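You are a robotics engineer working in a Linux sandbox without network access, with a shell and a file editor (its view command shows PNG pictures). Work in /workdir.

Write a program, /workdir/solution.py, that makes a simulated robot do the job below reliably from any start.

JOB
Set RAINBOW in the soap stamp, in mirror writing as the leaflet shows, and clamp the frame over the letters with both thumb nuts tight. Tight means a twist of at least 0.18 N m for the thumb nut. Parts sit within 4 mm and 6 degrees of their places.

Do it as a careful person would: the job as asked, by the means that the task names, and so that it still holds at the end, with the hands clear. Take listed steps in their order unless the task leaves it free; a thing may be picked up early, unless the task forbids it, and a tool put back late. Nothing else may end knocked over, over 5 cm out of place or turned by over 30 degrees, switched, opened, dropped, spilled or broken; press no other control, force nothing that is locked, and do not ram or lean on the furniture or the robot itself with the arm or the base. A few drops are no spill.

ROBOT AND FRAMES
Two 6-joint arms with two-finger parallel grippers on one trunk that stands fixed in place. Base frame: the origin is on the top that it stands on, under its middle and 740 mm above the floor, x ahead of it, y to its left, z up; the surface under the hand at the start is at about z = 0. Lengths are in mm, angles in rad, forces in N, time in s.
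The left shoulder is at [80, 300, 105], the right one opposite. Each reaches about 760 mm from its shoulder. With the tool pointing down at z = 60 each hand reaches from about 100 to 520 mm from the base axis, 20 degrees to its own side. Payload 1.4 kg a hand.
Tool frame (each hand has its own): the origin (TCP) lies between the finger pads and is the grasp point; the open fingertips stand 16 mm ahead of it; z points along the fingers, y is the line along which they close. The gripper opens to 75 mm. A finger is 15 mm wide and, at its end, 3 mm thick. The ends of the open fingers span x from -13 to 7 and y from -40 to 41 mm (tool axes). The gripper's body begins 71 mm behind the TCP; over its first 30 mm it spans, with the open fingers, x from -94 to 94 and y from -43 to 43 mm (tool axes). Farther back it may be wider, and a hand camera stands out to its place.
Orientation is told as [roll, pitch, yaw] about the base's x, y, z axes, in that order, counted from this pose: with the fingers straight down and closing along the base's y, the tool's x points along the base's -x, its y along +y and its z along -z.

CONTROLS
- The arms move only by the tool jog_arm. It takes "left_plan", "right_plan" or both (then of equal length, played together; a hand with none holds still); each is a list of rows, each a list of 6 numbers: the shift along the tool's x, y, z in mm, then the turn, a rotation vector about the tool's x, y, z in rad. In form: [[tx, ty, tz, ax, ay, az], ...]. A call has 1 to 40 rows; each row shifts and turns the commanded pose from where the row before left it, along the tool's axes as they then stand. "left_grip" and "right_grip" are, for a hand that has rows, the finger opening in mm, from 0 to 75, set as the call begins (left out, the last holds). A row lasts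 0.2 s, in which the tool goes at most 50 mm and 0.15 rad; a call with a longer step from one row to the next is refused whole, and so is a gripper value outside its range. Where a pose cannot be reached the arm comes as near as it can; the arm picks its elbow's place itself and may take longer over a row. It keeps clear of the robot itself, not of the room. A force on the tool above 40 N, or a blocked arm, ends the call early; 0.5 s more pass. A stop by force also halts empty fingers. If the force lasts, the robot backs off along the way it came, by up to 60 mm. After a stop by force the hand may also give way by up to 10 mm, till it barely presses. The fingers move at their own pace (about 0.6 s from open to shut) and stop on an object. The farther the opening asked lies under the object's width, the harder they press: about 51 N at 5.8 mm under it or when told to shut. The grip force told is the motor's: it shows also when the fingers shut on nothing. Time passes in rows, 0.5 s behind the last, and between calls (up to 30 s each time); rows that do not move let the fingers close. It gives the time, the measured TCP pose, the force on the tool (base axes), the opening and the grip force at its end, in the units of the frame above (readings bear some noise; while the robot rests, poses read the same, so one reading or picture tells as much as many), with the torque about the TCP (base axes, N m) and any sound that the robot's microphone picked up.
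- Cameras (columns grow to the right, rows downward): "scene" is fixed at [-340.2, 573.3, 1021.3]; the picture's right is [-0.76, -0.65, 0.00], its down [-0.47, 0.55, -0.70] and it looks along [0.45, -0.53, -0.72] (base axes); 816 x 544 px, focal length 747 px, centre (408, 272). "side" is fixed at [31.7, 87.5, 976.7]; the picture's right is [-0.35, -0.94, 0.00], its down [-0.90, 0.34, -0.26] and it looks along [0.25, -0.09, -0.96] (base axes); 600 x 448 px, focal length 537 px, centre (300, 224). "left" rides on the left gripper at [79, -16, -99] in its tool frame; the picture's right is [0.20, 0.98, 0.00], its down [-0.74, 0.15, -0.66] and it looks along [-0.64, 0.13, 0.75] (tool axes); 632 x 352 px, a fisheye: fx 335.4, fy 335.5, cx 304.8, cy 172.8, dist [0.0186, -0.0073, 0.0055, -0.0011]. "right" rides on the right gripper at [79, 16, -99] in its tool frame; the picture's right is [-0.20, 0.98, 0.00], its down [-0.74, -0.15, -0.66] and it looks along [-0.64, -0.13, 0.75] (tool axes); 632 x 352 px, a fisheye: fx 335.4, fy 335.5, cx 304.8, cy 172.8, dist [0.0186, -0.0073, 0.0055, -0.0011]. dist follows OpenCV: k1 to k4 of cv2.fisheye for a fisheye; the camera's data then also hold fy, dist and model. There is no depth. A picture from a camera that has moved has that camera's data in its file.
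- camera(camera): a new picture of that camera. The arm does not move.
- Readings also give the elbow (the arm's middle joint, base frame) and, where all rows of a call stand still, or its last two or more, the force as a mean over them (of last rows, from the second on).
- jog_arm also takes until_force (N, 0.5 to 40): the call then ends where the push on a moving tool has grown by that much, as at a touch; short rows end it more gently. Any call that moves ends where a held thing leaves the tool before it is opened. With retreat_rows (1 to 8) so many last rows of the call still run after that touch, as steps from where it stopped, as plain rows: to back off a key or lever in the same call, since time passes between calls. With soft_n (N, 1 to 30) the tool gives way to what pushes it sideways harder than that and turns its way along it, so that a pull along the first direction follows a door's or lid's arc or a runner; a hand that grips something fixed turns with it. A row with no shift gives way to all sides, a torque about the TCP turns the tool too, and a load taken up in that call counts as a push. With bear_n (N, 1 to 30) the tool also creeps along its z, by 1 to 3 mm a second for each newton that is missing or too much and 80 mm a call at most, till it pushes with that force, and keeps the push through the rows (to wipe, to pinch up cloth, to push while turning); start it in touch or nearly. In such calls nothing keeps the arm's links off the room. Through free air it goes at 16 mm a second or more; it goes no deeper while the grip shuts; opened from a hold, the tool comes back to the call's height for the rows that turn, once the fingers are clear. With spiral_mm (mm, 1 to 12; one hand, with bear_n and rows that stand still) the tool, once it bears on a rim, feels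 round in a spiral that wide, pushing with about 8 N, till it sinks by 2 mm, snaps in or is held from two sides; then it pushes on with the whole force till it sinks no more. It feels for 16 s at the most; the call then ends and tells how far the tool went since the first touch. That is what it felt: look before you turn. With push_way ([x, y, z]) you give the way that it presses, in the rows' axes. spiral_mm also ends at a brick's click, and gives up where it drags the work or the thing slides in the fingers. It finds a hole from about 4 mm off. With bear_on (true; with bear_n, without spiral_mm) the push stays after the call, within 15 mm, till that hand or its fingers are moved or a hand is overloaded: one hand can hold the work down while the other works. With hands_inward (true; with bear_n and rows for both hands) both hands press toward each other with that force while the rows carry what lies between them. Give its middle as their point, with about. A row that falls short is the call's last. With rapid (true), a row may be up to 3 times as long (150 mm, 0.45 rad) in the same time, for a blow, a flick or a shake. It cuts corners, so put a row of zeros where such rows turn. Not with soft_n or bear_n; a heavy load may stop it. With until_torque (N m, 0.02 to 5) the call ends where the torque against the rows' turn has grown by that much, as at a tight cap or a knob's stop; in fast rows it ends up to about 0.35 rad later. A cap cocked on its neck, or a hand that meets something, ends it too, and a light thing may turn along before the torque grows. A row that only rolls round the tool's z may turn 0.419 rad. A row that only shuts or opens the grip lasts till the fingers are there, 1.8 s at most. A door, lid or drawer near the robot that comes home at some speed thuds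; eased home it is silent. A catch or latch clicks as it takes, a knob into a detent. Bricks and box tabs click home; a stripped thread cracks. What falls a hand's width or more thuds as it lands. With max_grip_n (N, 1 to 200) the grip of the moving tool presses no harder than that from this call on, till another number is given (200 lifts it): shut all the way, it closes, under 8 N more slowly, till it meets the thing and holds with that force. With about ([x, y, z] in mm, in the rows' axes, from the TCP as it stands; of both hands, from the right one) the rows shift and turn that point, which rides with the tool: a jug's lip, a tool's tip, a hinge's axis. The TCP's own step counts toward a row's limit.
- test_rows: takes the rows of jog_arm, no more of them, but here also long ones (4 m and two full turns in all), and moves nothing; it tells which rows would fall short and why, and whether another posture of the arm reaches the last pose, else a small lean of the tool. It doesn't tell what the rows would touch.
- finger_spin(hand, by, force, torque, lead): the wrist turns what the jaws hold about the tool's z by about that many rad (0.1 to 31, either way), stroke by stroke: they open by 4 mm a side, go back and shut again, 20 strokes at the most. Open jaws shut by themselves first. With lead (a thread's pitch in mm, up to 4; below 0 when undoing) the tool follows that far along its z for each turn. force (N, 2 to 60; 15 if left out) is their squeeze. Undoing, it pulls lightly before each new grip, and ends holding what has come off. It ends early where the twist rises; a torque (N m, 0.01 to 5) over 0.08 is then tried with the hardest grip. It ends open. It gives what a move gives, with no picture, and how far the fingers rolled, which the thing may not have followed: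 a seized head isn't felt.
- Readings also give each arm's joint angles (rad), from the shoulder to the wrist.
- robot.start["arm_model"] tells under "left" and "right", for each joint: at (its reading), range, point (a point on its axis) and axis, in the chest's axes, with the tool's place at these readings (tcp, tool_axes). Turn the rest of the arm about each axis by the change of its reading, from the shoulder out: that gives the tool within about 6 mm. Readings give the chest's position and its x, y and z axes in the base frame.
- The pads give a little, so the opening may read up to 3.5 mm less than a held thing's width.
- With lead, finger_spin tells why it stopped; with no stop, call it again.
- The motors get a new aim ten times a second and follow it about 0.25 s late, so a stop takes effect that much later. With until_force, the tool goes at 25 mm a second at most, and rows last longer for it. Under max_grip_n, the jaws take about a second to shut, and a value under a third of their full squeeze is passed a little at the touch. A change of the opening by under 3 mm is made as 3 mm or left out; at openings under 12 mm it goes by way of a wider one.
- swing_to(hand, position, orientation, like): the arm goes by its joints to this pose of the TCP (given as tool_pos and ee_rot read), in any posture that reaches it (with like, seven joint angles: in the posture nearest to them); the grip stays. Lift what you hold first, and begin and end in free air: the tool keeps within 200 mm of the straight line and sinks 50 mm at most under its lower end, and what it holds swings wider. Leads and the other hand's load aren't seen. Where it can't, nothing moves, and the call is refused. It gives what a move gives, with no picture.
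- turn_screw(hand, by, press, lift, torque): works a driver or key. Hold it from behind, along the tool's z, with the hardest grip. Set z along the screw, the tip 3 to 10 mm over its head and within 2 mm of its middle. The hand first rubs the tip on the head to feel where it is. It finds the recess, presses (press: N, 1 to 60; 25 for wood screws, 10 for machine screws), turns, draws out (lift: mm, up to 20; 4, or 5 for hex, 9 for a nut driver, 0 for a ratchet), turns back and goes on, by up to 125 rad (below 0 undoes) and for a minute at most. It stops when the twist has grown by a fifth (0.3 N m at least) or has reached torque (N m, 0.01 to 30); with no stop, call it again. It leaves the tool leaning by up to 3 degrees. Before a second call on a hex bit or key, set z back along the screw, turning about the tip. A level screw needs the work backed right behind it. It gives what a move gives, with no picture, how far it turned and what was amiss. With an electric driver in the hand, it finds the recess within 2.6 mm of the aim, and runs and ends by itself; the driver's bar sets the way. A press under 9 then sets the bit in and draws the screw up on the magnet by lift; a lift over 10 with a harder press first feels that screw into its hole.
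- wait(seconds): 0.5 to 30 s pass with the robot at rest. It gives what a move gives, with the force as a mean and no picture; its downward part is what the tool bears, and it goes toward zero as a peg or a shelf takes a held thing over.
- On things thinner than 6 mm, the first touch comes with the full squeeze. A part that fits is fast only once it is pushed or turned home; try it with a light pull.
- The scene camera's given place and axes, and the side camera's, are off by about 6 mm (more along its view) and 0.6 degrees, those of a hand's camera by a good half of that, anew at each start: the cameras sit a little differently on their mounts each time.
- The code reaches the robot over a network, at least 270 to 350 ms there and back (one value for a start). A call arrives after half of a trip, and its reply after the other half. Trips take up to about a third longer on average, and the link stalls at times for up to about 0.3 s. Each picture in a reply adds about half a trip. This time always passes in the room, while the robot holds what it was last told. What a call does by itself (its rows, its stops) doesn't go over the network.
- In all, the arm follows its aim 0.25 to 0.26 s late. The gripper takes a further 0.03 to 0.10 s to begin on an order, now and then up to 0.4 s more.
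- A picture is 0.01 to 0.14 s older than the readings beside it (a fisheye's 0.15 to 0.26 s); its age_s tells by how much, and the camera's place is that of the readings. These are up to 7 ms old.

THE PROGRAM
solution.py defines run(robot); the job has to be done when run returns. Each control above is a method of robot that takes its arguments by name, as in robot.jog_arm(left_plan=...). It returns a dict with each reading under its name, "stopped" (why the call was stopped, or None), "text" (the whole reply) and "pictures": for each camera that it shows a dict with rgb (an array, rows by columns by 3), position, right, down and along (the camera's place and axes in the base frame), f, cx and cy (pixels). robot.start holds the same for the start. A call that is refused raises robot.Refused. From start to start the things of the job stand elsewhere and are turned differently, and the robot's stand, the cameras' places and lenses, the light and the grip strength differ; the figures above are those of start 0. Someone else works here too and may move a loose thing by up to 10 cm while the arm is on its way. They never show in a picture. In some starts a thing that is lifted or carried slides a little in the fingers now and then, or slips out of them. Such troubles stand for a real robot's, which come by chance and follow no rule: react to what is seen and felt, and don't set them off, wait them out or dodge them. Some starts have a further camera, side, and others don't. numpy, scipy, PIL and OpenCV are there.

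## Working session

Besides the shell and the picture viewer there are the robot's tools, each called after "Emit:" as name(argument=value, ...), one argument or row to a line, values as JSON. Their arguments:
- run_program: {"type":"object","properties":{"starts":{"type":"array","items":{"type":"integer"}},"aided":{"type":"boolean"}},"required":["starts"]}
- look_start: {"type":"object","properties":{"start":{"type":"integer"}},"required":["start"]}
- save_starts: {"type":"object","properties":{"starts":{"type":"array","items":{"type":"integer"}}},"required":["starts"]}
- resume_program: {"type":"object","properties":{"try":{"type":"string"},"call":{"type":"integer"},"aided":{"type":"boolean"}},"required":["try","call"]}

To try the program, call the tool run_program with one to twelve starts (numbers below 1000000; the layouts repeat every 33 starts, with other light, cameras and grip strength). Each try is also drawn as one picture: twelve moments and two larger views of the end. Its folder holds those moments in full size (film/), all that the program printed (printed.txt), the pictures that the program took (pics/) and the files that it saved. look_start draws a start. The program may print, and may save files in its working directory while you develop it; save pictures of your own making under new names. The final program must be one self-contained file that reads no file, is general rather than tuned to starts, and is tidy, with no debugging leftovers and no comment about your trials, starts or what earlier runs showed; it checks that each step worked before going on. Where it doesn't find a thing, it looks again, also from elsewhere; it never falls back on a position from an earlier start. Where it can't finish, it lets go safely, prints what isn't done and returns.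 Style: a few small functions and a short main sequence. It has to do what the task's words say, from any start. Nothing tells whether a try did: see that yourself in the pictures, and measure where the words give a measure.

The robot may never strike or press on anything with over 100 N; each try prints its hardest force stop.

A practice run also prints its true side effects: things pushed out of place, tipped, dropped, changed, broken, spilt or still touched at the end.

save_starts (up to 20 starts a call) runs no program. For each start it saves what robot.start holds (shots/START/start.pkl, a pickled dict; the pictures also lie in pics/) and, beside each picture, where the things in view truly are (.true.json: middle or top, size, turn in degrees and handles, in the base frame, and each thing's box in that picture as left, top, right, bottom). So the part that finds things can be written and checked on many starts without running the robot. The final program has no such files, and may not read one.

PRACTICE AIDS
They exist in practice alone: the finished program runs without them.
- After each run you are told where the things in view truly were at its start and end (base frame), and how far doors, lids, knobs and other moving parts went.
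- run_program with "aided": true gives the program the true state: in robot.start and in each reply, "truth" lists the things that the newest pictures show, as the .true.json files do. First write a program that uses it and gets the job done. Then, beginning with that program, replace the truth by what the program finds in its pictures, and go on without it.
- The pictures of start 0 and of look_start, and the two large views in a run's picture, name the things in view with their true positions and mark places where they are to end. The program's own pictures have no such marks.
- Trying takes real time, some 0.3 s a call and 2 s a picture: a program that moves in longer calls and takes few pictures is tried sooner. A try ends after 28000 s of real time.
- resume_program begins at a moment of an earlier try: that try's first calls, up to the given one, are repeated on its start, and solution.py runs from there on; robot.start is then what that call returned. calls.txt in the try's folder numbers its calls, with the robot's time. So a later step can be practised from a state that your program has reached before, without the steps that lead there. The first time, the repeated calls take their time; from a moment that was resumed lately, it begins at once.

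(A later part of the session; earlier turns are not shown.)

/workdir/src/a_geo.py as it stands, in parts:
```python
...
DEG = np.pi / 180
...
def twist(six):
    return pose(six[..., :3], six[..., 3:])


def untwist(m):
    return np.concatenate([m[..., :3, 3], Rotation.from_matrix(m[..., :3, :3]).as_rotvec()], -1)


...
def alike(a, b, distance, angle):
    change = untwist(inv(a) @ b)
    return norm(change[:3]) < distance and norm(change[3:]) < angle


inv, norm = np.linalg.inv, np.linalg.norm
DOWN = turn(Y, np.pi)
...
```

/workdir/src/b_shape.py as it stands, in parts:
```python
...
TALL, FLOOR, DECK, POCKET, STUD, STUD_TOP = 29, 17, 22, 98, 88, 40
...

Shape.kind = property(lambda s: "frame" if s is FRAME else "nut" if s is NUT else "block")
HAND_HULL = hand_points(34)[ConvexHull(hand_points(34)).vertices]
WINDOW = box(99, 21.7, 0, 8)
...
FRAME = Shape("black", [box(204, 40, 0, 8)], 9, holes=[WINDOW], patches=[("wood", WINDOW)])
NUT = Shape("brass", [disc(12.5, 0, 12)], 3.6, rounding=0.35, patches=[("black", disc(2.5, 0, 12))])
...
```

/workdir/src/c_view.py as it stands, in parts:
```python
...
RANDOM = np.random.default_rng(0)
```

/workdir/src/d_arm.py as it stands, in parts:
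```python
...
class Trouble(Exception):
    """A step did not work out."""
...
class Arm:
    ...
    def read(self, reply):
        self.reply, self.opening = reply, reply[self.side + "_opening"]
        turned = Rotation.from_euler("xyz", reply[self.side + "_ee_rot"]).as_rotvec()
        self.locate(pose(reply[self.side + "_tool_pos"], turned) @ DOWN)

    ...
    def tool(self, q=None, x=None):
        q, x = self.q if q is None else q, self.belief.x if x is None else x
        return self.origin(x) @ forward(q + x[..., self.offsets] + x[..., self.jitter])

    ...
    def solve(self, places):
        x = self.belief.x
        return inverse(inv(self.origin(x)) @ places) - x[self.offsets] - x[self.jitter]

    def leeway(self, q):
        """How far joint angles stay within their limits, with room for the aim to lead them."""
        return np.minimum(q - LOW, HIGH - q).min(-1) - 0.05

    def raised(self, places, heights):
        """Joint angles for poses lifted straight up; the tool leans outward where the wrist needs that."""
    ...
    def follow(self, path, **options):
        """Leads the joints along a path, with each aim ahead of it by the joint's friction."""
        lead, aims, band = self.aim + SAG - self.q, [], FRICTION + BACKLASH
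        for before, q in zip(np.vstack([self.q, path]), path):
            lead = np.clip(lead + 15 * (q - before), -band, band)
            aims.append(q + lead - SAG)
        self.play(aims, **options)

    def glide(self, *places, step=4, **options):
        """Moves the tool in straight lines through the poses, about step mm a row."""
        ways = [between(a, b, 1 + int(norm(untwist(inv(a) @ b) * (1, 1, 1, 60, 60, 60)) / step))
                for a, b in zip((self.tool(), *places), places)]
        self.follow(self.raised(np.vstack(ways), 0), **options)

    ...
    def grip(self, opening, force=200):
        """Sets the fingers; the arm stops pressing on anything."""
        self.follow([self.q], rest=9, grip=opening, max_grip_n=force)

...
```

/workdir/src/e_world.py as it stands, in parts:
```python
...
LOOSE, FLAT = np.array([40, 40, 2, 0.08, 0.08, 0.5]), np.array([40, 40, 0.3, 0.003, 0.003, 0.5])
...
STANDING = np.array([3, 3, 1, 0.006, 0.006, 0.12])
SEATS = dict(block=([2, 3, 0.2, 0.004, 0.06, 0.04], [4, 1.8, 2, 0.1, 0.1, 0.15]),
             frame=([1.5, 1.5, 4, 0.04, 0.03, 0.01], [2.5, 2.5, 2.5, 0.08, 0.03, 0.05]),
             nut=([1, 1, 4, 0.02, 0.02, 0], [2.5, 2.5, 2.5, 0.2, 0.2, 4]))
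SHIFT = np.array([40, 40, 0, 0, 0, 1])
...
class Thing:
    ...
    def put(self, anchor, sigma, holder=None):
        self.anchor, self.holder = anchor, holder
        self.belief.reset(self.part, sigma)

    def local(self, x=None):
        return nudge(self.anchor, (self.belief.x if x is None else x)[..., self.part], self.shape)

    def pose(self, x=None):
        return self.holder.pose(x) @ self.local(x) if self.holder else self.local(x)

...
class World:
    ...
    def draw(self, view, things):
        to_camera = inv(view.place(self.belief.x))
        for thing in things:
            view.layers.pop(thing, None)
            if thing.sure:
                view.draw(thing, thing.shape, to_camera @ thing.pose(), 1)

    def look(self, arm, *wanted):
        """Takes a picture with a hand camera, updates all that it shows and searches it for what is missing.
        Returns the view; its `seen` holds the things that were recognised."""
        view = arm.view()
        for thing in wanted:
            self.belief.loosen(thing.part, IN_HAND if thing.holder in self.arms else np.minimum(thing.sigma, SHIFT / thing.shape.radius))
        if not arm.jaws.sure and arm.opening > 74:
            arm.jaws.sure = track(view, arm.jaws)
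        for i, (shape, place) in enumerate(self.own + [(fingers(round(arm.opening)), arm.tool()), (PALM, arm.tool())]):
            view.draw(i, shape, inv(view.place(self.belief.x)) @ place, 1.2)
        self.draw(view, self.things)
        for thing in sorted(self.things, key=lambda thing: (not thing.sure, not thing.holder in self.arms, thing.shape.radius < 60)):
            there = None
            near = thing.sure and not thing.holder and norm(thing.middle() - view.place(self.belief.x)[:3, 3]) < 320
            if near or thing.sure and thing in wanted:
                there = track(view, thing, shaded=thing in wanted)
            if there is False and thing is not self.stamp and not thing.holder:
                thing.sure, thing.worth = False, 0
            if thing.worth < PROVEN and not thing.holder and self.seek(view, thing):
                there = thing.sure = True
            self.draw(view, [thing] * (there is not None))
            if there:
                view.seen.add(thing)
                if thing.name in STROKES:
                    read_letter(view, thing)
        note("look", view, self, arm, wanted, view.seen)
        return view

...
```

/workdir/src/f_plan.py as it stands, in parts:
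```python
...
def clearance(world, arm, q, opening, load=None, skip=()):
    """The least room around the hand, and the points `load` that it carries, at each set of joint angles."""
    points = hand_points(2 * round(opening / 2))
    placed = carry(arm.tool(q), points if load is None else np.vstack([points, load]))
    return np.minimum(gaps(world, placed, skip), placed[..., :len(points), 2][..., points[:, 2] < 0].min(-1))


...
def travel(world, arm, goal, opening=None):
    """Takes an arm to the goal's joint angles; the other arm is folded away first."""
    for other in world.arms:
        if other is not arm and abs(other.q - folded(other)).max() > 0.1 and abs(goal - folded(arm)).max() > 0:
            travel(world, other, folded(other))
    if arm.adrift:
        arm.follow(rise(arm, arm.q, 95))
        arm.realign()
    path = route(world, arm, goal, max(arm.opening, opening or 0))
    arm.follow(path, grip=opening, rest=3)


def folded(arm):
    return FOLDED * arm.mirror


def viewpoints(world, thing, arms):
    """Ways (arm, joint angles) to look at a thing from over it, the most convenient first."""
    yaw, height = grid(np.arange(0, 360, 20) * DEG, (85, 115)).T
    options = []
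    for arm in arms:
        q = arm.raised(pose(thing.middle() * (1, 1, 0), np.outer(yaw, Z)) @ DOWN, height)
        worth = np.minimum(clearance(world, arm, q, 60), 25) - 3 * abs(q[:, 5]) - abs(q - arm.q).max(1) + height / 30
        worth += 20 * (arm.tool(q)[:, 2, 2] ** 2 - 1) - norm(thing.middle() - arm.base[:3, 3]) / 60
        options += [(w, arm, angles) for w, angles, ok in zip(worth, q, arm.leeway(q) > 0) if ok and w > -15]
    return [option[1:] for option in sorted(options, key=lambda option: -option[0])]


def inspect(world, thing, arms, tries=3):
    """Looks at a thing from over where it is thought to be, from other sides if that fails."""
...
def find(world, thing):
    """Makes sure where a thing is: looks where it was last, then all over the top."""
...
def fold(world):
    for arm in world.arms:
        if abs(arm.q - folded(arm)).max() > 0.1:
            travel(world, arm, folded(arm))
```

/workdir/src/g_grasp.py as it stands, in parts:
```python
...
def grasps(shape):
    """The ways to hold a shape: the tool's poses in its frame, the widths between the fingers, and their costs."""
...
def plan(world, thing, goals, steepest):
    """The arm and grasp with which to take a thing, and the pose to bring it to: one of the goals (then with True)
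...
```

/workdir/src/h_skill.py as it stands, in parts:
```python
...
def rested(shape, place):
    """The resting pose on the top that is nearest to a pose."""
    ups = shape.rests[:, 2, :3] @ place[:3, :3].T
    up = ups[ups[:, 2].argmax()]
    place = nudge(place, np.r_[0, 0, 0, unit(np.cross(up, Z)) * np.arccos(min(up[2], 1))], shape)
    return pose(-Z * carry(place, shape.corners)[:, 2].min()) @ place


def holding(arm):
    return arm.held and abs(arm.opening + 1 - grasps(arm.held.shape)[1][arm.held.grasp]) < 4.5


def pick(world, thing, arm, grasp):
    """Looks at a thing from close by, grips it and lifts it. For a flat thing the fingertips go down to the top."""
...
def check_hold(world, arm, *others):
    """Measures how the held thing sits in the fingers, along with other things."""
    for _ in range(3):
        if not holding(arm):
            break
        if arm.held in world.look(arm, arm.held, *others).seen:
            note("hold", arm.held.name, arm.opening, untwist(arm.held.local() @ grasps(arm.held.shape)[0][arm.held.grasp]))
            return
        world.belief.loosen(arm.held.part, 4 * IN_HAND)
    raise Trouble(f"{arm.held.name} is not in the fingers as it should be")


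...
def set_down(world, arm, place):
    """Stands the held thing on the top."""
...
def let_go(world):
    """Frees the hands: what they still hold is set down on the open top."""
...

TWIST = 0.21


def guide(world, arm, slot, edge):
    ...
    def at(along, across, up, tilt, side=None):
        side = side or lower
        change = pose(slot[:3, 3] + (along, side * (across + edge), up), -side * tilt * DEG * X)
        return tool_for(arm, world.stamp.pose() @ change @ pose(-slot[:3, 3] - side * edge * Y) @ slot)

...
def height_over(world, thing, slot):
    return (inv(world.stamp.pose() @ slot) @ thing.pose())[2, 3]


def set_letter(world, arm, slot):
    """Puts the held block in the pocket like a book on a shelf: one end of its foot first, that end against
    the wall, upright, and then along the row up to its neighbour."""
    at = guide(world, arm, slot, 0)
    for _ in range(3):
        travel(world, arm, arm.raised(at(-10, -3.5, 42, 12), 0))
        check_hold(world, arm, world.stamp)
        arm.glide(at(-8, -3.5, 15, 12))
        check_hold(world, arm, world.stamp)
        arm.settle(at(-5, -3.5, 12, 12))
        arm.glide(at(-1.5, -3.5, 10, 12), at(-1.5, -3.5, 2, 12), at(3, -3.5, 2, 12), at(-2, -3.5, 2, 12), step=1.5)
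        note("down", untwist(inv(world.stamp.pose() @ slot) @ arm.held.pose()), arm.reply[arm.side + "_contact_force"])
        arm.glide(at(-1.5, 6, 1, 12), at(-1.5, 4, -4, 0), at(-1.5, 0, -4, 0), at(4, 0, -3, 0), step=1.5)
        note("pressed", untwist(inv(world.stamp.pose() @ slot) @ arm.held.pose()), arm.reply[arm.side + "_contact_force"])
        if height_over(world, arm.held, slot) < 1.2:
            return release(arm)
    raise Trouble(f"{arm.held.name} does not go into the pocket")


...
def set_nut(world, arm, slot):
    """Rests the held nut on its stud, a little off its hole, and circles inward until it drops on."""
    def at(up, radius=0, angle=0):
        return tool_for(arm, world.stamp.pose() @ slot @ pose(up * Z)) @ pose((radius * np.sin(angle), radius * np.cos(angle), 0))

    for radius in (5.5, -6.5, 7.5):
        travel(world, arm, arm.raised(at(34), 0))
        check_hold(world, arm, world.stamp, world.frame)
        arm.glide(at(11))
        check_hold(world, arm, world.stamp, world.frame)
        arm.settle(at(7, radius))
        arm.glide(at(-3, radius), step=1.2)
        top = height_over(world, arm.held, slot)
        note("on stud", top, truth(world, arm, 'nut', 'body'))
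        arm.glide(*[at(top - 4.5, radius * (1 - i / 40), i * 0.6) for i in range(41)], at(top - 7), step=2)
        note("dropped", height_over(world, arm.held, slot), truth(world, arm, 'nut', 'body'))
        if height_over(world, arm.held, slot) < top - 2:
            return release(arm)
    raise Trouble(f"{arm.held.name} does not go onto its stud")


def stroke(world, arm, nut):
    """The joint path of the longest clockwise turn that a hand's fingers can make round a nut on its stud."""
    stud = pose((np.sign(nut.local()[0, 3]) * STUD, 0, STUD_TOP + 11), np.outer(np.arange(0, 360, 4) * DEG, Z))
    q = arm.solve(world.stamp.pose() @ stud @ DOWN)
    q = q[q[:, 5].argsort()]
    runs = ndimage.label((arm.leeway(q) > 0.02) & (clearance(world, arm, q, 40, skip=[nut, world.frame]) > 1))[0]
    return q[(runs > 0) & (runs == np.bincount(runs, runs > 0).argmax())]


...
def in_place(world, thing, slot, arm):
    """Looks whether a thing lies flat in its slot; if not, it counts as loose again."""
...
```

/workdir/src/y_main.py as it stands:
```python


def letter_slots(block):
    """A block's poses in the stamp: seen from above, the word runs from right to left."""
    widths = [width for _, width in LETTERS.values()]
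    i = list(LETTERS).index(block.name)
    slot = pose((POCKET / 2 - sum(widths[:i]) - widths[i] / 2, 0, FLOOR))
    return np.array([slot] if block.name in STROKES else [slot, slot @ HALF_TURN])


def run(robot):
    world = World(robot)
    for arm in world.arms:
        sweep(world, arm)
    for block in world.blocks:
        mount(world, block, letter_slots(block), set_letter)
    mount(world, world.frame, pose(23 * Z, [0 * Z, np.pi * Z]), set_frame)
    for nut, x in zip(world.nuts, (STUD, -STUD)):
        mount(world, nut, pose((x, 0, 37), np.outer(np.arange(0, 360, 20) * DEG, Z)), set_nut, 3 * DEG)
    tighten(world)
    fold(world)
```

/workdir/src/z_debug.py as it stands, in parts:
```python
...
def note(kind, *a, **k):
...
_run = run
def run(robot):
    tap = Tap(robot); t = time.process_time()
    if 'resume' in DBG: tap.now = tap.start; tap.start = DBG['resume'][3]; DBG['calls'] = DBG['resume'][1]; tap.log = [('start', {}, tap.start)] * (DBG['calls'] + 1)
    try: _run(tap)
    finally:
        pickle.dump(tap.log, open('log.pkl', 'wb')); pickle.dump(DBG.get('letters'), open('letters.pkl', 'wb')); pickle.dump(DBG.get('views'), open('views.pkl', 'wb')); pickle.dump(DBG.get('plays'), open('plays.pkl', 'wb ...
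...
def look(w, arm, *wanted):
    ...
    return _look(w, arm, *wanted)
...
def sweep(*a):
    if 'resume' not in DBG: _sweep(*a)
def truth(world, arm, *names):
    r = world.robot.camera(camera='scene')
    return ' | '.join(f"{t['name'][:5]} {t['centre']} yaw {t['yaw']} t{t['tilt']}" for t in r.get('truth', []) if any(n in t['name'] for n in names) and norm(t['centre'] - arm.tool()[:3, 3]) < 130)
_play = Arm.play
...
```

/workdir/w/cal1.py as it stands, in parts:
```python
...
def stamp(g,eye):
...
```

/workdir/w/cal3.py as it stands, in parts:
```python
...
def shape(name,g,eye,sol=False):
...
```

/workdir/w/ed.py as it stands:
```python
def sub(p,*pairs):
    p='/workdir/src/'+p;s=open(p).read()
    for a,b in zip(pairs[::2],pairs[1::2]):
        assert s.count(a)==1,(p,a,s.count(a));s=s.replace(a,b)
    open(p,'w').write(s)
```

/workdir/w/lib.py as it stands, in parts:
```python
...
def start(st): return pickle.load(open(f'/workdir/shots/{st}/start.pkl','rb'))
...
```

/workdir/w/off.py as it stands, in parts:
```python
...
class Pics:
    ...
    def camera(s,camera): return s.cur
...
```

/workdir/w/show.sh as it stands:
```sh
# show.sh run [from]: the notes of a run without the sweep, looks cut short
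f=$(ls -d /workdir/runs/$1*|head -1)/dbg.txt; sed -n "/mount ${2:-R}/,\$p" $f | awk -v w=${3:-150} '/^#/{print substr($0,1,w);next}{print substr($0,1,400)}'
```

```bash
cd /workdir; sh w/show.sh 019 R 210 | grep -v '^$' | sed -n '1,26p;100,135p' | cut -c1-210
```

```text
==== mount R at call 54
plan R right 312 direct cost=1.8 direct=1.8 least=1.2 tool=[[0.0, 0.0, -1.0], [0.0, 1.5, 31.0]]
#24 c60 look r [ 397. -165.   85.] ['R']: stamp .50m.55/.76/.86/3 rack .39m.49/.70/.86/4 R .80m.79/1/.84/3 [+.98] B .84m.72/.79/.87/7
grip R [-1.14  1.81  0.66 -0.01  0.   -0.  ]
#25 c69 look r [ 217. -174.   91.] ['R', 'stamp']: R .80m.70/.84/.74/5 stamp .92m.80/.90/.95/2 frame .92m.86/1/.99/1 rack .45m.50/.75/.74/5 A .81m.71/.70/.94/2 [+1.25] B .82m.75/1/.85/0 [+.18] W .84m.77/1/.90/2
hold R 12.2 [ 0.12 -0.08  0.97 -0.   -0.05 -0.  ]
#26 c71 look r [ 215. -176.   62.] ['R', 'stamp']: R .81m.71/.84/.84/1 stamp .89m.75/.95/.94/3 frame .92m.88/1/1/0 rack .38m.46/.72/.75/0 A .83m.71/.69/.91/1 [+1.50] B .84m.72/.84/.92/1 W .88m.74/.85/.92/5
hold R 12.2 [-0.62 -0.29  2.22 -0.   -0.04  0.  ]
down [-1.06  2.99  0.51  0.21 -0.    0.  ] [-1.1, -3.3, -1.9]
pressed [-0.04 -0.5  -2.59 -0.    0.01 -0.  ] [2.5, 4.1, -0.1]
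#27 c77 look r [ 216. -187.   98.] ['R', 'stamp']: stamp .91m.77/.96/.86/4 frame .94m.86/.89/.99/0 rack .47m.52/.82/.77/0 R .91m.76/.80/.71/1 [+1.54] W .82m.76/1/.95/1 [+1.75]
after True [ 0.23  0.24 -0.02 -0.   -0.03 -0.07]
==== mount A at call 77
plan A right 524 direct cost=3.4 direct=3.4 least=2.8 tool=[[-0.0, 0.0, -1.0], [-5.5, 0.0, 31.0]]
#28 c80 look r [334.   5.  88.] ['A']: A .81m.73/.85/.79/2 [+2.08] I .83m.75/1/.78/5 N .86m.79/.88/.86/14 B .90m.83/1/.89/2 [+.35] nut 2 .79m.74/1/.97/2
grip A [-0.01 -0.58  1.    0.    0.    0.  ]
#29 c90 look r [ 213. -155.   86.] ['A', 'stamp']: A .85m.75/.90/.84/2 [+3.11] stamp .96m.63/.35/.87/2 rack .59m.67/.80/.95/0 B .85m.77/1/.94/1 [+.42] O .68m.69/1/.72/7
hold A 18.9 [ 0.62 -0.05 -2.56  0.   -0.01 -0.  ]
#30 c92 look r [ 214. -156.   59.] ['A', 'stamp']: A .84m.73/.82/.82/0 [+4.10] stamp .96m.63/.40/.95/0 rack .49m.59/.74/.93/0 B .83m.74/1/.94/0 [+.49] O .74m.72/1/.69/6
hold A 18.9 [ 0.99  0.09 -3.12  0.   -0.01 -0.01]
down [-2.95  3.42  1.35  0.21  0.   -0.  ] [0.1, -5.5, 1.3]
pressed [-2.33 -1.77 -2.44 -0.    0.03  0.  ] [1.0, 6.1, 1.9]
#31 c98 look r [ 213. -167.   92.] ['A', 'stamp']: stamp .99m.78/.66/.96/0 rack .58m.61/.71/.93/0 A .79m.57/.37/.75/1 B .84m.76/1/.91/0 [+.55] O .80m.73/1/.84/1
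after True [-0.69 -0.28  0.06 -0.    0.06  0.01]
==== mount I at call 98
plan I right 552 direct cost=4.0 direct=4.0 least=3.7 tool=[[-0.0, 0.0, -1.0], [-3.5, 0.0, 31.0]]
after True [ 2.01  0.93 -0.02  0.   -0.03 -0.02]
==== mount frame at call 246
plan frame right 2 direct cost=4.6 direct=4.6 least=4.2 tool=[[0.0, 0.0, -1.0], [-0.0, 0.0, 18.0]]
#58 c249 look r [ 290. -330.   71.] ['frame']: frame .95m.74/.75/.96/0 rack .52m.52/.56/.90/0
grip frame [ 2.29 -0.06  0.34 -0.    0.01 -0.  ]
   c256 jog_arm: stopped in row 9 (right hand): the held thing left the tool; the commanded pose is now the measured one | stopped in row 9 (right hand): the held thing left the tool; the commanded pose is now 
trouble the right arm was stopped: stopped in row 9 (right hand): the held thing left the tool; the commanded pose is now the measured one
#59 c262 look r [ 288. -328.  114.] ['frame']: rack .53m.63/.82/.94/0 ?frame[292,-334].77 frame .96m.77/.73/.94/0
plan frame right 7 direct cost=4.6 direct=4.6 least=4.2 tool=[[-0.0, 0.0, -1.0], [0.0, -0.0, 18.0]]
#60 c264 look r [ 291. -334.   73.] ['frame']: frame .96m.74/.74/.94/0 rack .61m.58/.58/.91/1
grip frame [ 0.49 -0.16  0.17  0.    0.   -0.  ]
#61 c271 look r [ 205. -144.   93.] ['frame', 'stamp']: frame .94m.76/.70/.74/1 rack .59m.63/.63/.97/0
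hold frame 39.2 [-0.19  0.23  0.48  0.    0.02 -0.  ]
#62 c273 look r [ 205. -144.   73.] ['frame', 'stamp']: frame .89m.72/.69/.82/2 rack .55m.62/.67/1/3
hold frame 39.2 [-0.43  0.01  1.82 -0.01  0.   -0.  ]
hooked [ 0.9  -1.12 15.68 -0.   -0.01  0.  ]
#63 c278 look r [ 216. -144.   59.] ['frame', 'stamp']: frame .96m.68/.44/.97/0 rack .57m.62/.71/.97/4
hold frame 39.2 [-0.65 -0.03  1.87 -0.01 -0.01 -0.  ]
studs [-0.38 -0.32  8.52 -0.   -0.    0.  ]
shaken [ 1.12 -0.35  9.27  0.   -0.01  0.  ]
pressed [ 0.97 -0.85  0.39 -0.   -0.    0.  ] [-1.6, 0.3, 7.9]
#64 c284 look r [ 214. -146.   89.] ['frame', 'stamp']: frame .81m.62/.42/.97/1 rack .59m.64/.70/.96/1
after True [ 1.03  0.55  0.14 -0.01  0.    0.  ]
==== mount nut 1 at call 284
plan nut 1 right 37 direct cost=5.8 direct=5.8 least=5.4 tool=[[-0.0, 0.0, -1.0], [0.0, -0.0, 18.0]]
#65 c286 look r [ 146. -214.   74.] ['nut 1']: rack .43m.56/1/.77/7 nut 1 .87m.78/1/.80/1
   c287 jog_arm: None | 
trouble the right arm was stopped: out of reach
plan nut 1 right 37 direct cost=5.7 direct=5.7 least=5.3 tool=[[-0.0, 0.0, -1.0], [0.0, -0.0, 18.0]]
#66 c291 look r [ 145. -213.   72.] ['nut 1']: rack .43m.56/1/.76/4 nut 1 .90m.78/1/.87/1
grip nut 1 [ 0.66  0.24  0.19 -0.   -0.    0.01]
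#67 c298 look r [ 214. -231.   87.] ['nut 1', 'stamp', 'frame']: nut 1 .65m.62/.91/.74/3 frame .88m.68/.51/.98/1 rack .41m.54/.93/.77/0
hold nut 1 24.1 [-2.78 -0.16  0.55  0.    0.02  0.  ]
#68 c300 look r [ 213. -228.   65.] ['nut 1', 'stamp', 'frame']: nut 1 .83m.71/.91/.78/4 frame .89m.70/.54/.97/1 rack .41m.53/.88/.77/1
hold nut 1 24.1 [-4.03 -0.4   2.28  0.01 -0.01  0.  ]
on stud [-0.15 -0.78  6.16 -0.01 -0.    0.01] [2.4, -1.3, 8.3]
```

```bash
cd /workdir/w; cat > e1.py <<'E'
p='/workdir/src/h_skill.py'; s=open(p).read()
a=s.index('def stroke('); 
s=s[:a]+'''def in_place(world, thing, slot):
    """Looks whether a thing lies flat in its slot; if not, it counts as loose again."""
    spread, tolerance = SEATS[thing.shape.colour if thing.shape in (FRAME, NUT) else "letter"]
    thing.put(slot, spread, world.stamp)
    thing.sure = True
    arm = max(world.arms, key=unfolded)
    seen = thing in world.look(arm, thing, world.stamp).seen or inspect(world, thing, world.arms)
    note("after", thing.name, seen, untwist(inv(slot) @ thing.local()))
    if seen and np.all(abs(untwist(inv(slot) @ thing.local())) < tolerance):
        return True
    thing.put(thing.pose(), LOOSE * (0.1, 0.1, 2, 2, 2, 0.4))
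    thing.sure = seen
    return False


def mount(world, thing, slots, fit, steepest=35 * DEG):
    """Brings a thing to one of its poses in the stamp and checks it there; whatever goes wrong, it begins anew."""
    for attempt in range(8):
        try:
            find(world, world.stamp)
            find(world, thing)
            if alike(thing.pose(), rested(thing.shape, thing.pose()), 4, 0.13):
                thing.put(rested(thing.shape, thing.pose()), STANDING)
            arm, grasp, place, direct = plan(world, thing, world.stamp.pose() @ slots, steepest)
            slot = inv(world.stamp.pose()) @ place
            pick(world, thing, arm, grasp)
            if not direct:
                set_down(world, arm, place)
                continue
            fit(world, arm, slot)
            if in_place(world, thing, slot):
                return
        except Trouble as trouble:
            print(trouble)
            note("trouble", trouble)
            thing.grudge = RANDOM.uniform(0, attempt / 2, (2, len(grasps(thing.shape)[0])))
            let_go(world)
    raise Trouble(f"{thing.name} could not be put in its place")


# ---------------------------------------------------------------- tightening the nuts

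TIGHT = 0.45    # N m as read, of which up to 0.25 may be the arm's own friction
NUT_SEAT, ADVANCE = 31, 0.18    # the frame's top, and how far a nut sinks for each rad that the wrist rolls


def stroke(world, arm, nut):
    """The joint path of the longest clockwise turn that a hand's fingers can make round a nut on its stud."""
    stud = pose((np.sign(nut.local()[0, 3]) * STUD, 0, NUT_SEAT + 20), np.outer(np.arange(0, 360, 7) * DEG, Z))
    q = arm.solve(world.stamp.pose() @ stud @ DOWN)
    q = q[q[:, 5].argsort()]
    runs = ndimage.label((arm.leeway(q) > 0.02) & (clearance(world, arm, q, 40, skip=[nut, world.frame]) > 1))[0]
    return q[(runs > 0) & (runs == np.bincount(runs, runs > 0).argmax())]


def turn_nut(world, nut, careful):
    """One stroke on a nut; a careful one goes step by step and ends where the nut withstands the twist.
    Tells whether it did so from the start."""
    arm = max(world.arms, key=lambda arm: len(stroke(world, arm, nut)) + 8 * unfolded(arm))
    travel(world, arm, arm.raised(arm.tool(stroke(world, arm, nut)[0]), 40), 40)
    x, _, height = nut.local()[:3, 3]
    nut.put(pose((np.sign(x) * STUD, 0, height)), (0.3, 0.3, 1, 0.01, 0.01, 0), world.stamp)
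    seen = world.look(arm, nut, world.frame, world.stamp).seen
    path, felt, step = stroke(world, arm, nut), 0, 0
    note("stroke", nut.name, arm.side, len(path), nut.local()[:3, 3], truth(world, arm, 'nut', 'frame'))
    try:
        arm.glide(arm.tool(path[0]), step=6)
        arm.grip(0)
        for step, piece in enumerate(np.array_split(path[1:], len(path) // 2 if careful else 1)):
            if abs(arm.opening - 24.3) > 2:
                raise Trouble(f"the fingers lost {nut.name}")
            arm.follow(piece, rest=3)
            felt = arm.reply[arm.side + "_ft_torque"][2]
            note("  felt", felt, arm.opening, arm.reply[arm.side + "_contact_force"])
            if felt > TIGHT:
                break
    except Trouble as trouble:
        print(trouble)
        note("trouble", trouble)
    nut.anchor[2, 3] = max(nut.local()[2, 3] - ADVANCE * (arm.q[5] - path[0, 5]), NUT_SEAT)
    arm.grip(40)
    return felt > TIGHT and step < 5


def tighten(world):
    """Runs both nuts down, the last of the way by turns so that the frame stays level, until neither gives."""
    for nut in world.nuts * 1:
        for _ in range(20):
            if nut.anchor[2, 3] > NUT_SEAT + 1.5:
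                turn_nut(world, nut, careful=False)
    firm = 0
    for nut in world.nuts * 14:
        firm = firm + 1 if turn_nut(world, nut, careful=True) else 0
        if firm == 3:
            return
    raise Trouble("the thumb nuts do not get tight")
'''
s=s.replace('TWIST = 0.21\n\n','')
open(p,'w').write(s)
from ed import sub
sub('h_skill.py','''    """Measures how the held thing sits in the fingers, along with other things."""
    for _ in range(3):
        if not holding(arm):
            break
        if arm.held in world.look(arm, arm.held, *others).seen:
            note("hold", arm.held.name, arm.opening, untwist(arm.held.local() @ grasps(arm.held.shape)[0][arm.held.grasp]))
            return
''','''    """Measures how the held thing sits in the fingers, along with other things. Returns all that was seen."""
    for _ in range(3):
        if not holding(arm):
            break
        seen = world.look(arm, arm.held, *others).seen
        if arm.held in seen:
            note("hold", arm.held.name, arm.opening, untwist(arm.held.local() @ grasps(arm.held.shape)[0][arm.held.grasp]))
            return seen
''','''        check_hold(world, arm, world.stamp)
        arm.glide(at(-8, -3.5, 15, 12))
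        check_hold(world, arm, world.stamp)
''','''        seen = check_hold(world, arm, world.stamp)
        arm.glide(at(-8, -3.5, 15, 12))
        if world.stamp not in seen | check_hold(world, arm, world.stamp):
            world.stamp.sure, world.stamp.worth = False, 0
            raise Trouble("the stamp is not where it was")
''','''        note("on stud", top, truth(world, arm, 'nut', 'body'))''','''        note("on stud", top)''',
'''        note("dropped", height_over(world, arm.held, slot), truth(world, arm, 'nut', 'body'))''','''        note("dropped", height_over(world, arm.held, slot))''')
sub('e_world.py','''        for thing in wanted:
            self.belief''','''        for thing in (thing for thing in wanted if thing.holder is not self.stamp):
            self.belief''','''            if near or thing.sure and thing in wanted:''','''            if near or thing in wanted and (thing.sure or thing is self.stamp and thing.anchor is not None):''',
'''                there = thing.sure = True
            self.draw(view, [thing] * (there is not None))
''','''                there = True
            thing.sure |= bool(there)
            self.draw(view, [thing] * (there is not None))
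''','''SEATS = dict(block=([2, 3, 0.2, 0.004, 0.06, 0.04], [4, 1.8, 2, 0.1, 0.1, 0.15]),
             frame=([1.5, 1.5, 4, 0.04, 0.03, 0.01], [2.5, 2.5, 2.5, 0.08, 0.03, 0.05]),
             nut=([1, 1, 4, 0.02, 0.02, 0], [2.5, 2.5, 2.5, 0.2, 0.2, 4]))''','''SEATS = dict(letter=([2.5, 3, 0.2, 0.004, 0.06, 0.06], [6, 2, 2, 0.1, 0.2, 0.2]),
             black=([1.5, 1.5, 4, 0.04, 0.03, 0.01], [2.5, 2.5, 2.5, 0.08, 0.03, 0.05]),
             brass=([1.5, 1.5, 2, 0.02, 0.02, 0], [3, 3, 3, 0.2, 0.2, 4]))''')
sub('b_shape.py','''Shape.kind = property(lambda s: "frame" if s is FRAME else "nut" if s is NUT else "block")
''','')
sub('f_plan.py','''def viewpoints(''','''def unfolded(arm):
    return abs(arm.q - folded(arm)).max() > 0.1


def viewpoints(''','''        if other is not arm and abs(other.q - folded(other)).max() > 0.1 and''','''        if other is not arm and unfolded(other) and''','''        if abs(arm.q - folded(arm)).max() > 0.1:
            travel''','''        if unfolded(arm):
            travel''')
p='/workdir/src/y_main.py'; s=open(p).read()
a=s.index('def run(')
s=s[:a]+'''def set_word(world):
    """Sets the letters one after the other, then looks along the row once more."""
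    for block in world.blocks * 2:
        if block.holder is not world.stamp or not in_place(world, block, block.anchor):
            mount(world, block, letter_slots(block), set_letter)


def clamp(world):
    mount(world, world.frame, pose(23 * Z, [0 * Z, np.pi * Z]), set_frame)
    for nut, x in zip(world.nuts, (STUD, -STUD)):
        mount(world, nut, pose((x, 0, 37), np.outer(np.arange(0, 360, 20) * DEG, Z)), set_nut, 3 * DEG)
    tighten(world)


def run(robot):
    world = World(robot)
    try:
        for arm in world.arms:
            sweep(world, arm)
        set_word(world)
        clamp(world)
        print("RAINBOW is set and clamped.")
    except Trouble as trouble:
        print("Not done:", trouble)
        let_go(world)
    fold(world)
'''
open(p,'w').write(s)
sub('z_debug.py','''    r = world.robot.camera(camera='scene')
    return''','''    r = world.robot.log[-1][2]
    return''')
E
python e1.py; sh build.sh
```

```text
(no output)
```

Emit:
run_program(
  starts=[1,2,7,9,11,28],
  aided=true,
)

```text
start 1: the program ran to its end; ended at 1513 s after 377 calls; force stops 0; side effects: none; picture: runs/030_start1/film.png
truly, at the start (base frame, mm): red letter block middle [351.0, -116.0, 15.0], turned 90.0 degrees; orange letter block middle [307.0, 246.0, 15.0], turned 163.0 degrees; yellow letter block middle [418.0, 88.0, 15.0], turned -10.0 degrees; green letter block middle [205.0, 319.0, 15.0], turned 69.0 degrees; teal letter block middle [376.0, -45.0, 15.0], turned 10.0 degrees; blue letter block middle [237.0, 384.0, 15.0], turned -3.0 degrees; purple letter block middle [159.0, 86.0, 15.0], turned -150.0 degrees; clamp frame middle [194.0, -91.0, 4.0], turned 3.0 degrees; thumb nut middle [415.0, 158.0, 6.0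], turned 132.0 degrees; thumb nut middle [128.0, 168.0, 6.0], turned -87.0 degrees; red soap arch middle [298.0, -242.0, 27.0], turned -86.0 degrees; yellow soap arch middle [355.0, -400.0, 20.0], turned -93.0 degrees; rainbow leaflet middle [529.0, -400.0, 133.0], turned -90.0 degrees; green soap arch middle [213.0, -258.0, 17.0], turned -94.0 degrees; rainbow mould middle [240.0, -400.0, 20.0], turned -90.0 degrees; stamp leaflet middle [569.0, 111.0, 133.0], turned -84.0 degrees
truly, at the end (base frame, mm): red letter block middle [216.0, 18.0, 31.0], turned -90.0 degrees; orange letter block middle [216.0, 31.0, 31.0], turned -90.0 degrees; yellow letter block middle [217.0, 43.0, 31.0], turned -90.0 degrees; green letter block middle [217.0, 55.0, 31.0], turned -90.0 degrees; teal letter block middle [217.0, 69.0, 31.0], turned -90.0 degrees; blue letter block middle [217.0, 82.0, 31.0], turned -90.0 degrees; purple letter block middle [217.0, 98.0, 31.0], turned -89.0 degrees; clamp frame middle [194.0, -91.0, 4.0], turned 3.0 degrees; thumb nut middle [415.0, 158.0, 6.0], turned 132.0 degrees; thumb nut middle [128.0, 168.0, 6.0], turned -87.0 degrees; yellow soap arch middle [355.0, -400.0, 20.0], turned -93.0 degrees; rainbow mould middle [240.0, -400.0, 20.0], turned -90.0 degrees; orange soap arch middle [300.0, -555.0, 24.0], turned -87.0 degrees; blue soap arch middle [215.0, -540.0, 13.0], turned -85.0 degrees; rainbow leaflet middle [529.0, -400.0, 133.0], turned -90.0 degrees; red soap arch middle [298.0, -242.0, 27.0], turned -86.0 degrees
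W is not where it was
no way to take I
no way to take I
no way to take I
no way to take I
no way to take I
no way to take I
no way to take I
no way to take I
Not done: I could not be put in its place
cpu 105

start 2: the program crashed; ended at 1316 s after 398 calls; force stops 0; side effects: none; picture: runs/030_start2/film.png
truly, at the start (base frame, mm): red letter block middle [364.0, -42.0, 15.0], turned -80.0 degrees; orange letter block middle [304.0, -267.0, 15.0], turned 179.0 degrees; yellow letter block middle [343.0, 53.0, 15.0], turned -113.0 degrees; green letter block middle [257.0, 135.0, 15.0], turned -4.0 degrees; teal letter block middle [342.0, -132.0, 15.0], turned 92.0 degrees; blue letter block middle [175.0, 253.0, 15.0], turned 110.0 degrees; purple letter block middle [150.0, 135.0, 15.0], turned -117.0 degrees; clamp frame middle [244.0, -204.0, 4.0], turned -4.0 degrees; thumb nut middle [94.0, -12.0, 6.0], turned -155.0 degrees; thumb nut middle [25.0, 99.0, 6.0], turned -125.0 degrees; red soap arch middle [248.0, -342.0, 27.0], turned -86.0 degrees; stamp leaflet middle [508.0, -26.0, 133.0], turned -92.0 degrees; letter rack middle [265.0, -40.0, 6.0], turned -90.0 degrees; green soap arch middle [163.0, -358.0, 17.0], turned -94.0 degrees; rainbow leaflet middle [479.0, -500.0, 133.0], turned -90.0 degrees; soap stamp body middle [167.0, -40.0, 20.0], turned -90.0 degrees
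truly, at the end (base frame, mm): red letter block middle [167.0, -83.0, 31.0], turned -90.0 degrees; orange letter block middle [167.0, -70.0, 31.0], turned -90.0 degrees; yellow letter block middle [167.0, -57.0, 31.0], turned -90.0 degrees; green letter block middle [167.0, -45.0, 31.0], turned -90.0 degrees; teal letter block middle [167.0, -32.0, 31.0], turned -90.0 degrees; blue letter block middle [167.0, -18.0, 31.0], turned -90.0 degrees; purple letter block middle [167.0, -3.0, 31.0], turned -90.0 degrees; clamp frame middle [167.0, -41.0, 27.0], turned 91.0 degrees; thumb nut middle [167.0, -129.0, 43.0], turned 180.0 degrees; thumb nut middle [25.0, 99.0, 6.0], turned -125.0 degrees; soap stamp body middle [167.0, -41.0, 20.0], turned -90.0 degrees; letter rack middle [265.0, -40.0, 6.0], turned -90.0 degrees
I does not go into the pocket
I does not go into the pocket
the right arm was stopped: out of reach
the right arm was stopped: out of reach
the right arm was stopped: out of reach
the right arm was stopped: out of reach
the right arm was stopped: out of reach
the right arm was stopped: out of reach
the right arm was stopped: out of reach
the right arm was stopped: out of reach
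Not done: nut 2 could not be put in its place
cpu 105
Traceback (most recent call last):
  File "solution.py", line 1421, in run
    try: _run(tap)
         ~~~~^^^^^
  File "solution.py", line 1360, in run
    fold(world)
    ~~~~^^^^^^^
  File "solution.py", line 954, in fold
    travel(world, arm, folded(arm))
    ~~~~~~^^^^^^^^^^^^^^^^^^^^^^^^^
  File "solution.py", line 891, in travel
    arm.follow(rise(arm, arm.q, 95))
    ~~~~~~~~~~^^^^^^^^^^^^^^^^^^^^^^
  File "solution.py", line 608, in follow
    self.play(aims, **options)
    ~~~~~~~~~^^^^^^^^^^^^^^^^^
  File "solution.py", line 1456, in play
    try: _play(a, aims, **k)
         ~~~~~^^^^^^^^^^^^^^
  File "solution.py", line 584, in play
    raise Trouble(f"the {self.side} arm was stopped: {reply['stopped'] or 'out of reach'}")
<run_path>.Trouble: the right arm was stopped: out of reach

start 7: the program ran to its end; ended at 2052 s after 565 calls; force stops 0; side effects: none; picture: runs/030_start7/film.png
truly, at the start (base frame, mm): red letter block middle [350.0, -160.0, 7.0], turned 123.0 degrees; orange letter block middle [387.0, 115.0, 15.0], turned 38.0 degrees; yellow letter block middle [379.0, -99.0, 15.0], turned 52.0 degrees; green letter block middle [271.0, 174.0, 15.0], turned 107.0 degrees; teal letter block middle [232.0, -290.0, 15.0], turned -86.0 degrees; blue letter block middle [276.0, 120.0, 15.0], turned -108.0 degrees; purple letter block middle [144.0, 66.0, 15.0], turned -161.0 degrees; clamp frame middle [244.0, -204.0, 4.0], turned -3.0 degrees; thumb nut middle [72.0, 88.0, 6.0], turned -35.0 degrees; thumb nut middle [143.0, 146.0, 6.0], turned 91.0 degrees; red soap arch middle [298.0, -342.0, 27.0], turned -86.0 degrees; green soap arch middle [213.0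, -358.0, 17.0], turned -94.0 degrees; yellow soap arch middle [355.0, -500.0, 20.0], turned -93.0 degrees; rainbow leaflet middle [529.0, -500.0, 133.0], turned -90.0 degrees; rainbow mould middle [240.0, -500.0, 20.0], turned -90.0 degrees; letter rack middle [315.0, -40.0, 6.0], turned -90.0 degrees
truly, at the end (base frame, mm): red letter block middle [216.0, -80.0, 30.0], turned -90.0 degrees; orange letter block middle [216.0, -67.0, 30.0], turned -90.0 degrees; yellow letter block middle [216.0, -54.0, 30.0], turned 90.0 degrees; green letter block middle [217.0, -42.0, 30.0], turned -90.0 degrees; teal letter block middle [217.0, -28.0, 30.0], turned -90.0 degrees; blue letter block middle [217.0, -15.0, 30.0], turned -90.0 degrees; purple letter block middle [217.0, 1.0, 30.0], turned -91.0 degrees; clamp frame middle [216.0, -38.0, 27.0], turned 89.0 degrees; thumb nut middle [216.0, -127.0, 37.0], turned -89.0 degrees; thumb nut middle [218.0, 49.0, 36.0], turned -37.0 degrees; red soap arch middle [298.0, -342.0, 27.0], turned -86.0 degrees; yellow soap arch middle [355.0, -500.0, 20.0], turned -93.0 degrees; rainbow mould middle [240.0, -500.0, 20.0], turned -90.0 degrees; green soap arch middle [213.0, -358.0, 17.0], turned -94.0 degrees; rainbow leaflet middle [529.0, -500.0, 133.0], turned -90.0 degrees; orange soap arch middle [300.0, -655.0, 24.0], turned -87.0 degrees
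R is not where it was
RAINBOW is set and clamped.
cpu 109

start 9: the program ran to its end; ended at 1859 s after 509 calls; force stops 0; side effects: none; picture: runs/030_start9/film.png
truly, at the start (base frame, mm): red letter block middle [321.0, -270.0, 18.0], turned 102.0 degrees; orange letter block middle [390.0, -2.0, 15.0], turned 28.0 degrees; yellow letter block middle [260.0, 143.0, 15.0], turned -55.0 degrees; green letter block middle [137.0, -18.0, 15.0], turned -32.0 degrees; teal letter block middle [275.0, 95.0, 15.0], turned -153.0 degrees; blue letter block middle [297.0, -14.0, 15.0], turned -82.0 degrees; purple letter block middle [167.0, 213.0, 15.0], turned 130.0 degrees; clamp frame middle [258.0, -217.0, 4.0], turned -16.0 degrees; thumb nut middle [65.0, 80.0, 6.0], turned -94.0 degrees; thumb nut middle [207.0, 121.0, 6.0], turned -30.0 degrees; red soap arch middle [298.0, -342.0, 27.0], turned -86.0 degrees; green soap arch middle [213.0, -358.0, 17.0], turned -94.0 degrees; yellow soap arch middle [355.0, -500.0, 20.0], turned -93.0 degrees; rainbow leaflet middle [529.0, -500.0, 133.0], turned -90.0 degrees; stamp leaflet middle [523.0, 33.0, 133.0], turned -92.0 degrees; rainbow mould middle [240.0, -500.0, 20.0], turned -90.0 degrees
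truly, at the end (base frame, mm): red letter block middle [216.0, -83.0, 31.0], turned -90.0 degrees; orange letter block middle [216.0, -70.0, 31.0], turned -90.0 degrees; yellow letter block middle [217.0, -58.0, 31.0], turned -90.0 degrees; green letter block middle [216.0, -46.0, 31.0], turned 90.0 degrees; teal letter block middle [217.0, -32.0, 31.0], turned -90.0 degrees; blue letter block middle [217.0, -19.0, 31.0], turned -90.0 degrees; purple letter block middle [217.0, -3.0, 31.0], turned -90.0 degrees; clamp frame middle [259.0, -217.0, 4.0], turned -16.0 degrees; thumb nut middle [65.0, 80.0, 6.0], turned -94.0 degrees; thumb nut middle [207.0, 121.0, 6.0], turned -30.0 degrees; red soap arch middle [298.0, -342.0, 27.0], turned -86.0 degrees; yellow soap arch middle [355.0, -500.0, 20.0], turned -93.0 degrees; rainbow mould middle [240.0, -500.0, 20.0], turned -90.0 degrees; green soap arch middle [213.0, -358.0, 17.0], turned -94.0 degrees; rainbow leaflet middle [529.0, -500.0, 133.0], turned -90.0 degrees; orange soap arch middle [300.0, -655.0, 24.0], turned -87.0 degrees
R is not where it was
R is not where it was
R is nowhere to be seen
R is not where it was
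no way to take A
no way to take A
no way to take A
no way to take A
no way to take A
no way to take A
no way to take A
no way to take A
Not done: A could not be put in its place
cpu 152

start 11: the program ran to its end; ended at 1017 s after 294 calls; force stops 0; side effects: none; picture: runs/030_start11/film.png
truly, at the start (base frame, mm): red letter block middle [328.0, 45.0, 15.0], turned -128.0 degrees; orange letter block middle [217.0, 19.0, 15.0], turned 33.0 degrees; yellow letter block middle [266.0, -105.0, 10.0], turned 102.0 degrees; green letter block middle [286.0, 207.0, 15.0], turned 27.0 degrees; teal letter block middle [115.0, -164.0, 15.0], turned 46.0 degrees; blue letter block middle [116.0, 217.0, 15.0], turned 104.0 degrees; purple letter block middle [330.0, -130.0, 9.0], turned 119.0 degrees; clamp frame middle [250.0, -105.0, 4.0], turned 12.0 degrees; thumb nut middle [321.0, 252.0, 6.0], turned 90.0 degrees; thumb nut middle [81.0, 35.0, 6.0], turned 48.0 degrees; red soap arch middle [248.0, -242.0, 27.0], turned -86.0 degrees; stamp leaflet middle [497.0, 111.0, 133.0], turned -95.0 degrees; rainbow leaflet middle [486.0, -398.0, 133.0], turned -91.0 degrees; yellow soap arch middle [305.0, -400.0, 20.0], turned -93.0 degrees; green soap arch middle [163.0, -258.0, 17.0], turned -94.0 degrees; rainbow mould middle [190.0, -400.0, 20.0], turned -90.0 degrees
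truly, at the end (base frame, mm): red letter block middle [166.0, 18.0, 31.0], turned -90.0 degrees; orange letter block middle [167.0, 31.0, 31.0], turned -90.0 degrees; yellow letter block middle [167.0, 43.0, 31.0], turned -90.0 degrees; green letter block middle [167.0, 55.0, 31.0], turned -90.0 degrees; teal letter block middle [167.0, 69.0, 31.0], turned -90.0 degrees; blue letter block middle [116.0, 217.0, 15.0], turned 104.0 degrees; purple letter block middle [330.0, -130.0, 9.0], turned 119.0 degrees; clamp frame middle [250.0, -105.0, 4.0], turned 12.0 degrees; thumb nut middle [321.0, 252.0, 6.0], turned 90.0 degrees; thumb nut middle [81.0, 35.0, 6.0], turned 48.0 degrees; yellow soap arch middle [305.0, -400.0, 20.0], turned -93.0 degrees; orange soap arch middle [250.0, -555.0, 24.0], turned -87.0 degrees; rainbow mould middle [190.0, -400.0, 20.0], turned -90.0 degrees; rainbow leaflet middle [486.0, -398.0, 133.0], turned -91.0 degrees; blue soap arch middle [165.0, -540.0, 13.0], turned -85.0 degrees; red soap arch middle [248.0, -242.0, 27.0], turned -86.0 degrees
R does not go into the pocket
no way to take O
no way to take O
no way to take O
no way to take O
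no way to take O
no way to take O
no way to take O
no way to take O
Not done: O could not be put in its place
cpu 103

start 28: the program ran to its end; ended at 706 s after 186 calls; force stops 0; side effects: none; picture: runs/030_start28/film.png
truly, at the start (base frame, mm): red letter block middle [109.0, 160.0, 15.0], turned -120.0 degrees; orange letter block middle [284.0, 430.0, 15.0], turned 152.0 degrees; yellow letter block middle [235.0, 18.0, 5.0], turned -73.0 degrees; green letter block middle [107.0, 71.0, 15.0], turned 159.0 degrees; teal letter block middle [167.0, 188.0, 15.0], turned 36.0 degrees; blue letter block middle [126.0, 346.0, 15.0], turned -28.0 degrees; purple letter block middle [250.0, 327.0, 15.0], turned 10.0 degrees; clamp frame middle [400.0, 39.0, 4.0], turned -91.0 degrees; thumb nut middle [212.0, 460.0, 6.0], turned 78.0 degrees; thumb nut middle [374.0, 201.0, 6.0], turned 149.0 degrees; yellow soap arch middle [355.0, -300.0, 20.0], turned -93.0 degrees; rainbow leaflet middle [529.0, -300.0, 133.0], turned -90.0 degrees; rainbow mould middle [240.0, -300.0, 20.0], turned -90.0 degrees; red soap arch middle [298.0, -142.0, 27.0], turned -86.0 degrees; orange soap arch middle [300.0, -455.0, 24.0], turned -87.0 degrees; green soap arch middle [213.0, -158.0, 17.0], turned -94.0 degrees
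truly, at the end (base frame, mm): red letter block middle [217.0, 117.0, 31.0], turned -90.0 degrees; orange letter block middle [217.0, 130.0, 31.0], turned -90.0 degrees; yellow letter block middle [217.0, 142.0, 31.0], turned 90.0 degrees; green letter block middle [217.0, 154.0, 31.0], turned 90.0 degrees; teal letter block middle [217.0, 168.0, 31.0], turned -89.0 degrees; blue letter block middle [126.0, 346.0, 15.0], turned -28.0 degrees; purple letter block middle [250.0, 327.0, 15.0], turned 10.0 degrees; clamp frame middle [400.0, 39.0, 4.0], turned -91.0 degrees; thumb nut middle [212.0, 460.0, 6.0], turned 78.0 degrees; thumb nut middle [374.0, 201.0, 6.0], turned 149.0 degrees; orange soap arch middle [300.0, -455.0, 24.0], turned -87.0 degrees; yellow soap arch middle [355.0, -300.0, 20.0], turned -93.0 degrees; rainbow mould middle [240.0, -300.0, 20.0], turned -90.0 degrees; rainbow leaflet middle [529.0, -300.0, 133.0], turned -90.0 degrees; letter rack middle [315.0, 160.0, 6.0], turned -90.0 degrees; red soap arch middle [298.0, -142.0, 27.0], turned -86.0 degrees
no way to take O
no way to take O
no way to take O
no way to take O
no way to take O
no way to take O
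no way to take O
no way to take O
Not done: O could not be put in its place
cpu 69
```

```bash
cd /workdir; for s in 1 9 11 28; do echo "=== $s"; grep -n -B4 -A3 -m1 "no way" runs/030_start$s/dbg.txt | cut -c1-230; done
```

```text
=== 1
161-#86 c368 look r [297. -64. 166.] []: frame .95m.86/.91/.99/2
162-#87 c370 look r [ 282. -107.  160.] []: ?I[340,-380]L.47
163-#88 c372 look r [309. -89. 163.] []: frame .93m.86/1/.99/1
164-#89 c374 look r [160. -23. 159.] []: stamp .65m.57/.66/.90/0 frame .95m.81/.72/.94/0 ?I[214,48].67 I .89m.64/.67/.74/0
165:trouble no way to take I
166-trouble no way to take I
167-trouble no way to take I
168-trouble no way to take I
=== 9
237-after A False [-0. -0. -0. -0. -0. -0.]
238-==== mount A at call 502
239-#169 c504 look r [215. -72. 115.] ['A']: stamp .74m.57/.39/.96/1 frame .91m.61/.29/.98/1 rack .57m.66/.81/.99/1 nut 2 .79m.77/1/.97/1 ?A[211,-68].61
240-#170 c506 look r [214. -71. 114.] ['A']: stamp .93m.68/.42/.93/1 rack .66m.69/.74/.99/2 ?A[214,-84].62 A .51m.57/.81/.77/1 [-.13]
241:trouble no way to take A
242-trouble no way to take A
243-trouble no way to take A
244-trouble no way to take A
=== 11
138-#70 c286 look r [  97. -148.  170.] []: 
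139-#71 c288 look r [ 195. -194.  176.] []: 
140-#72 c290 look r [ 266. -344.  178.] []: 
141-#73 c292 look r [ 218. -341.  173.] []: ?O[170,-532]L.60 O .37m.47/.97/.60/1
142:trouble no way to take O
143-trouble no way to take O
144-trouble no way to take O
145-trouble no way to take O
=== 28
86-pressed [ 1.1   0.96 -0.59  0.01  0.    0.  ] [-3.2, 6.0, 3.0]
87-#46 c185 look l [219. 174.  96.] ['B', 'stamp']: stamp .96m.71/.49/.95/7 rack .70m.67/.62/1/1 B .89m.64/.54/.98/2 [+2.03] nut 1 .87m.80/1/.84/0
88-after B True [ 1.38 -0.9   0.02 -0.   -0.04  0.04]
89-==== mount O at call 185
90:trouble no way to take O
91-trouble no way to take O
92-trouble no way to take O
93-trouble no way to take O
```

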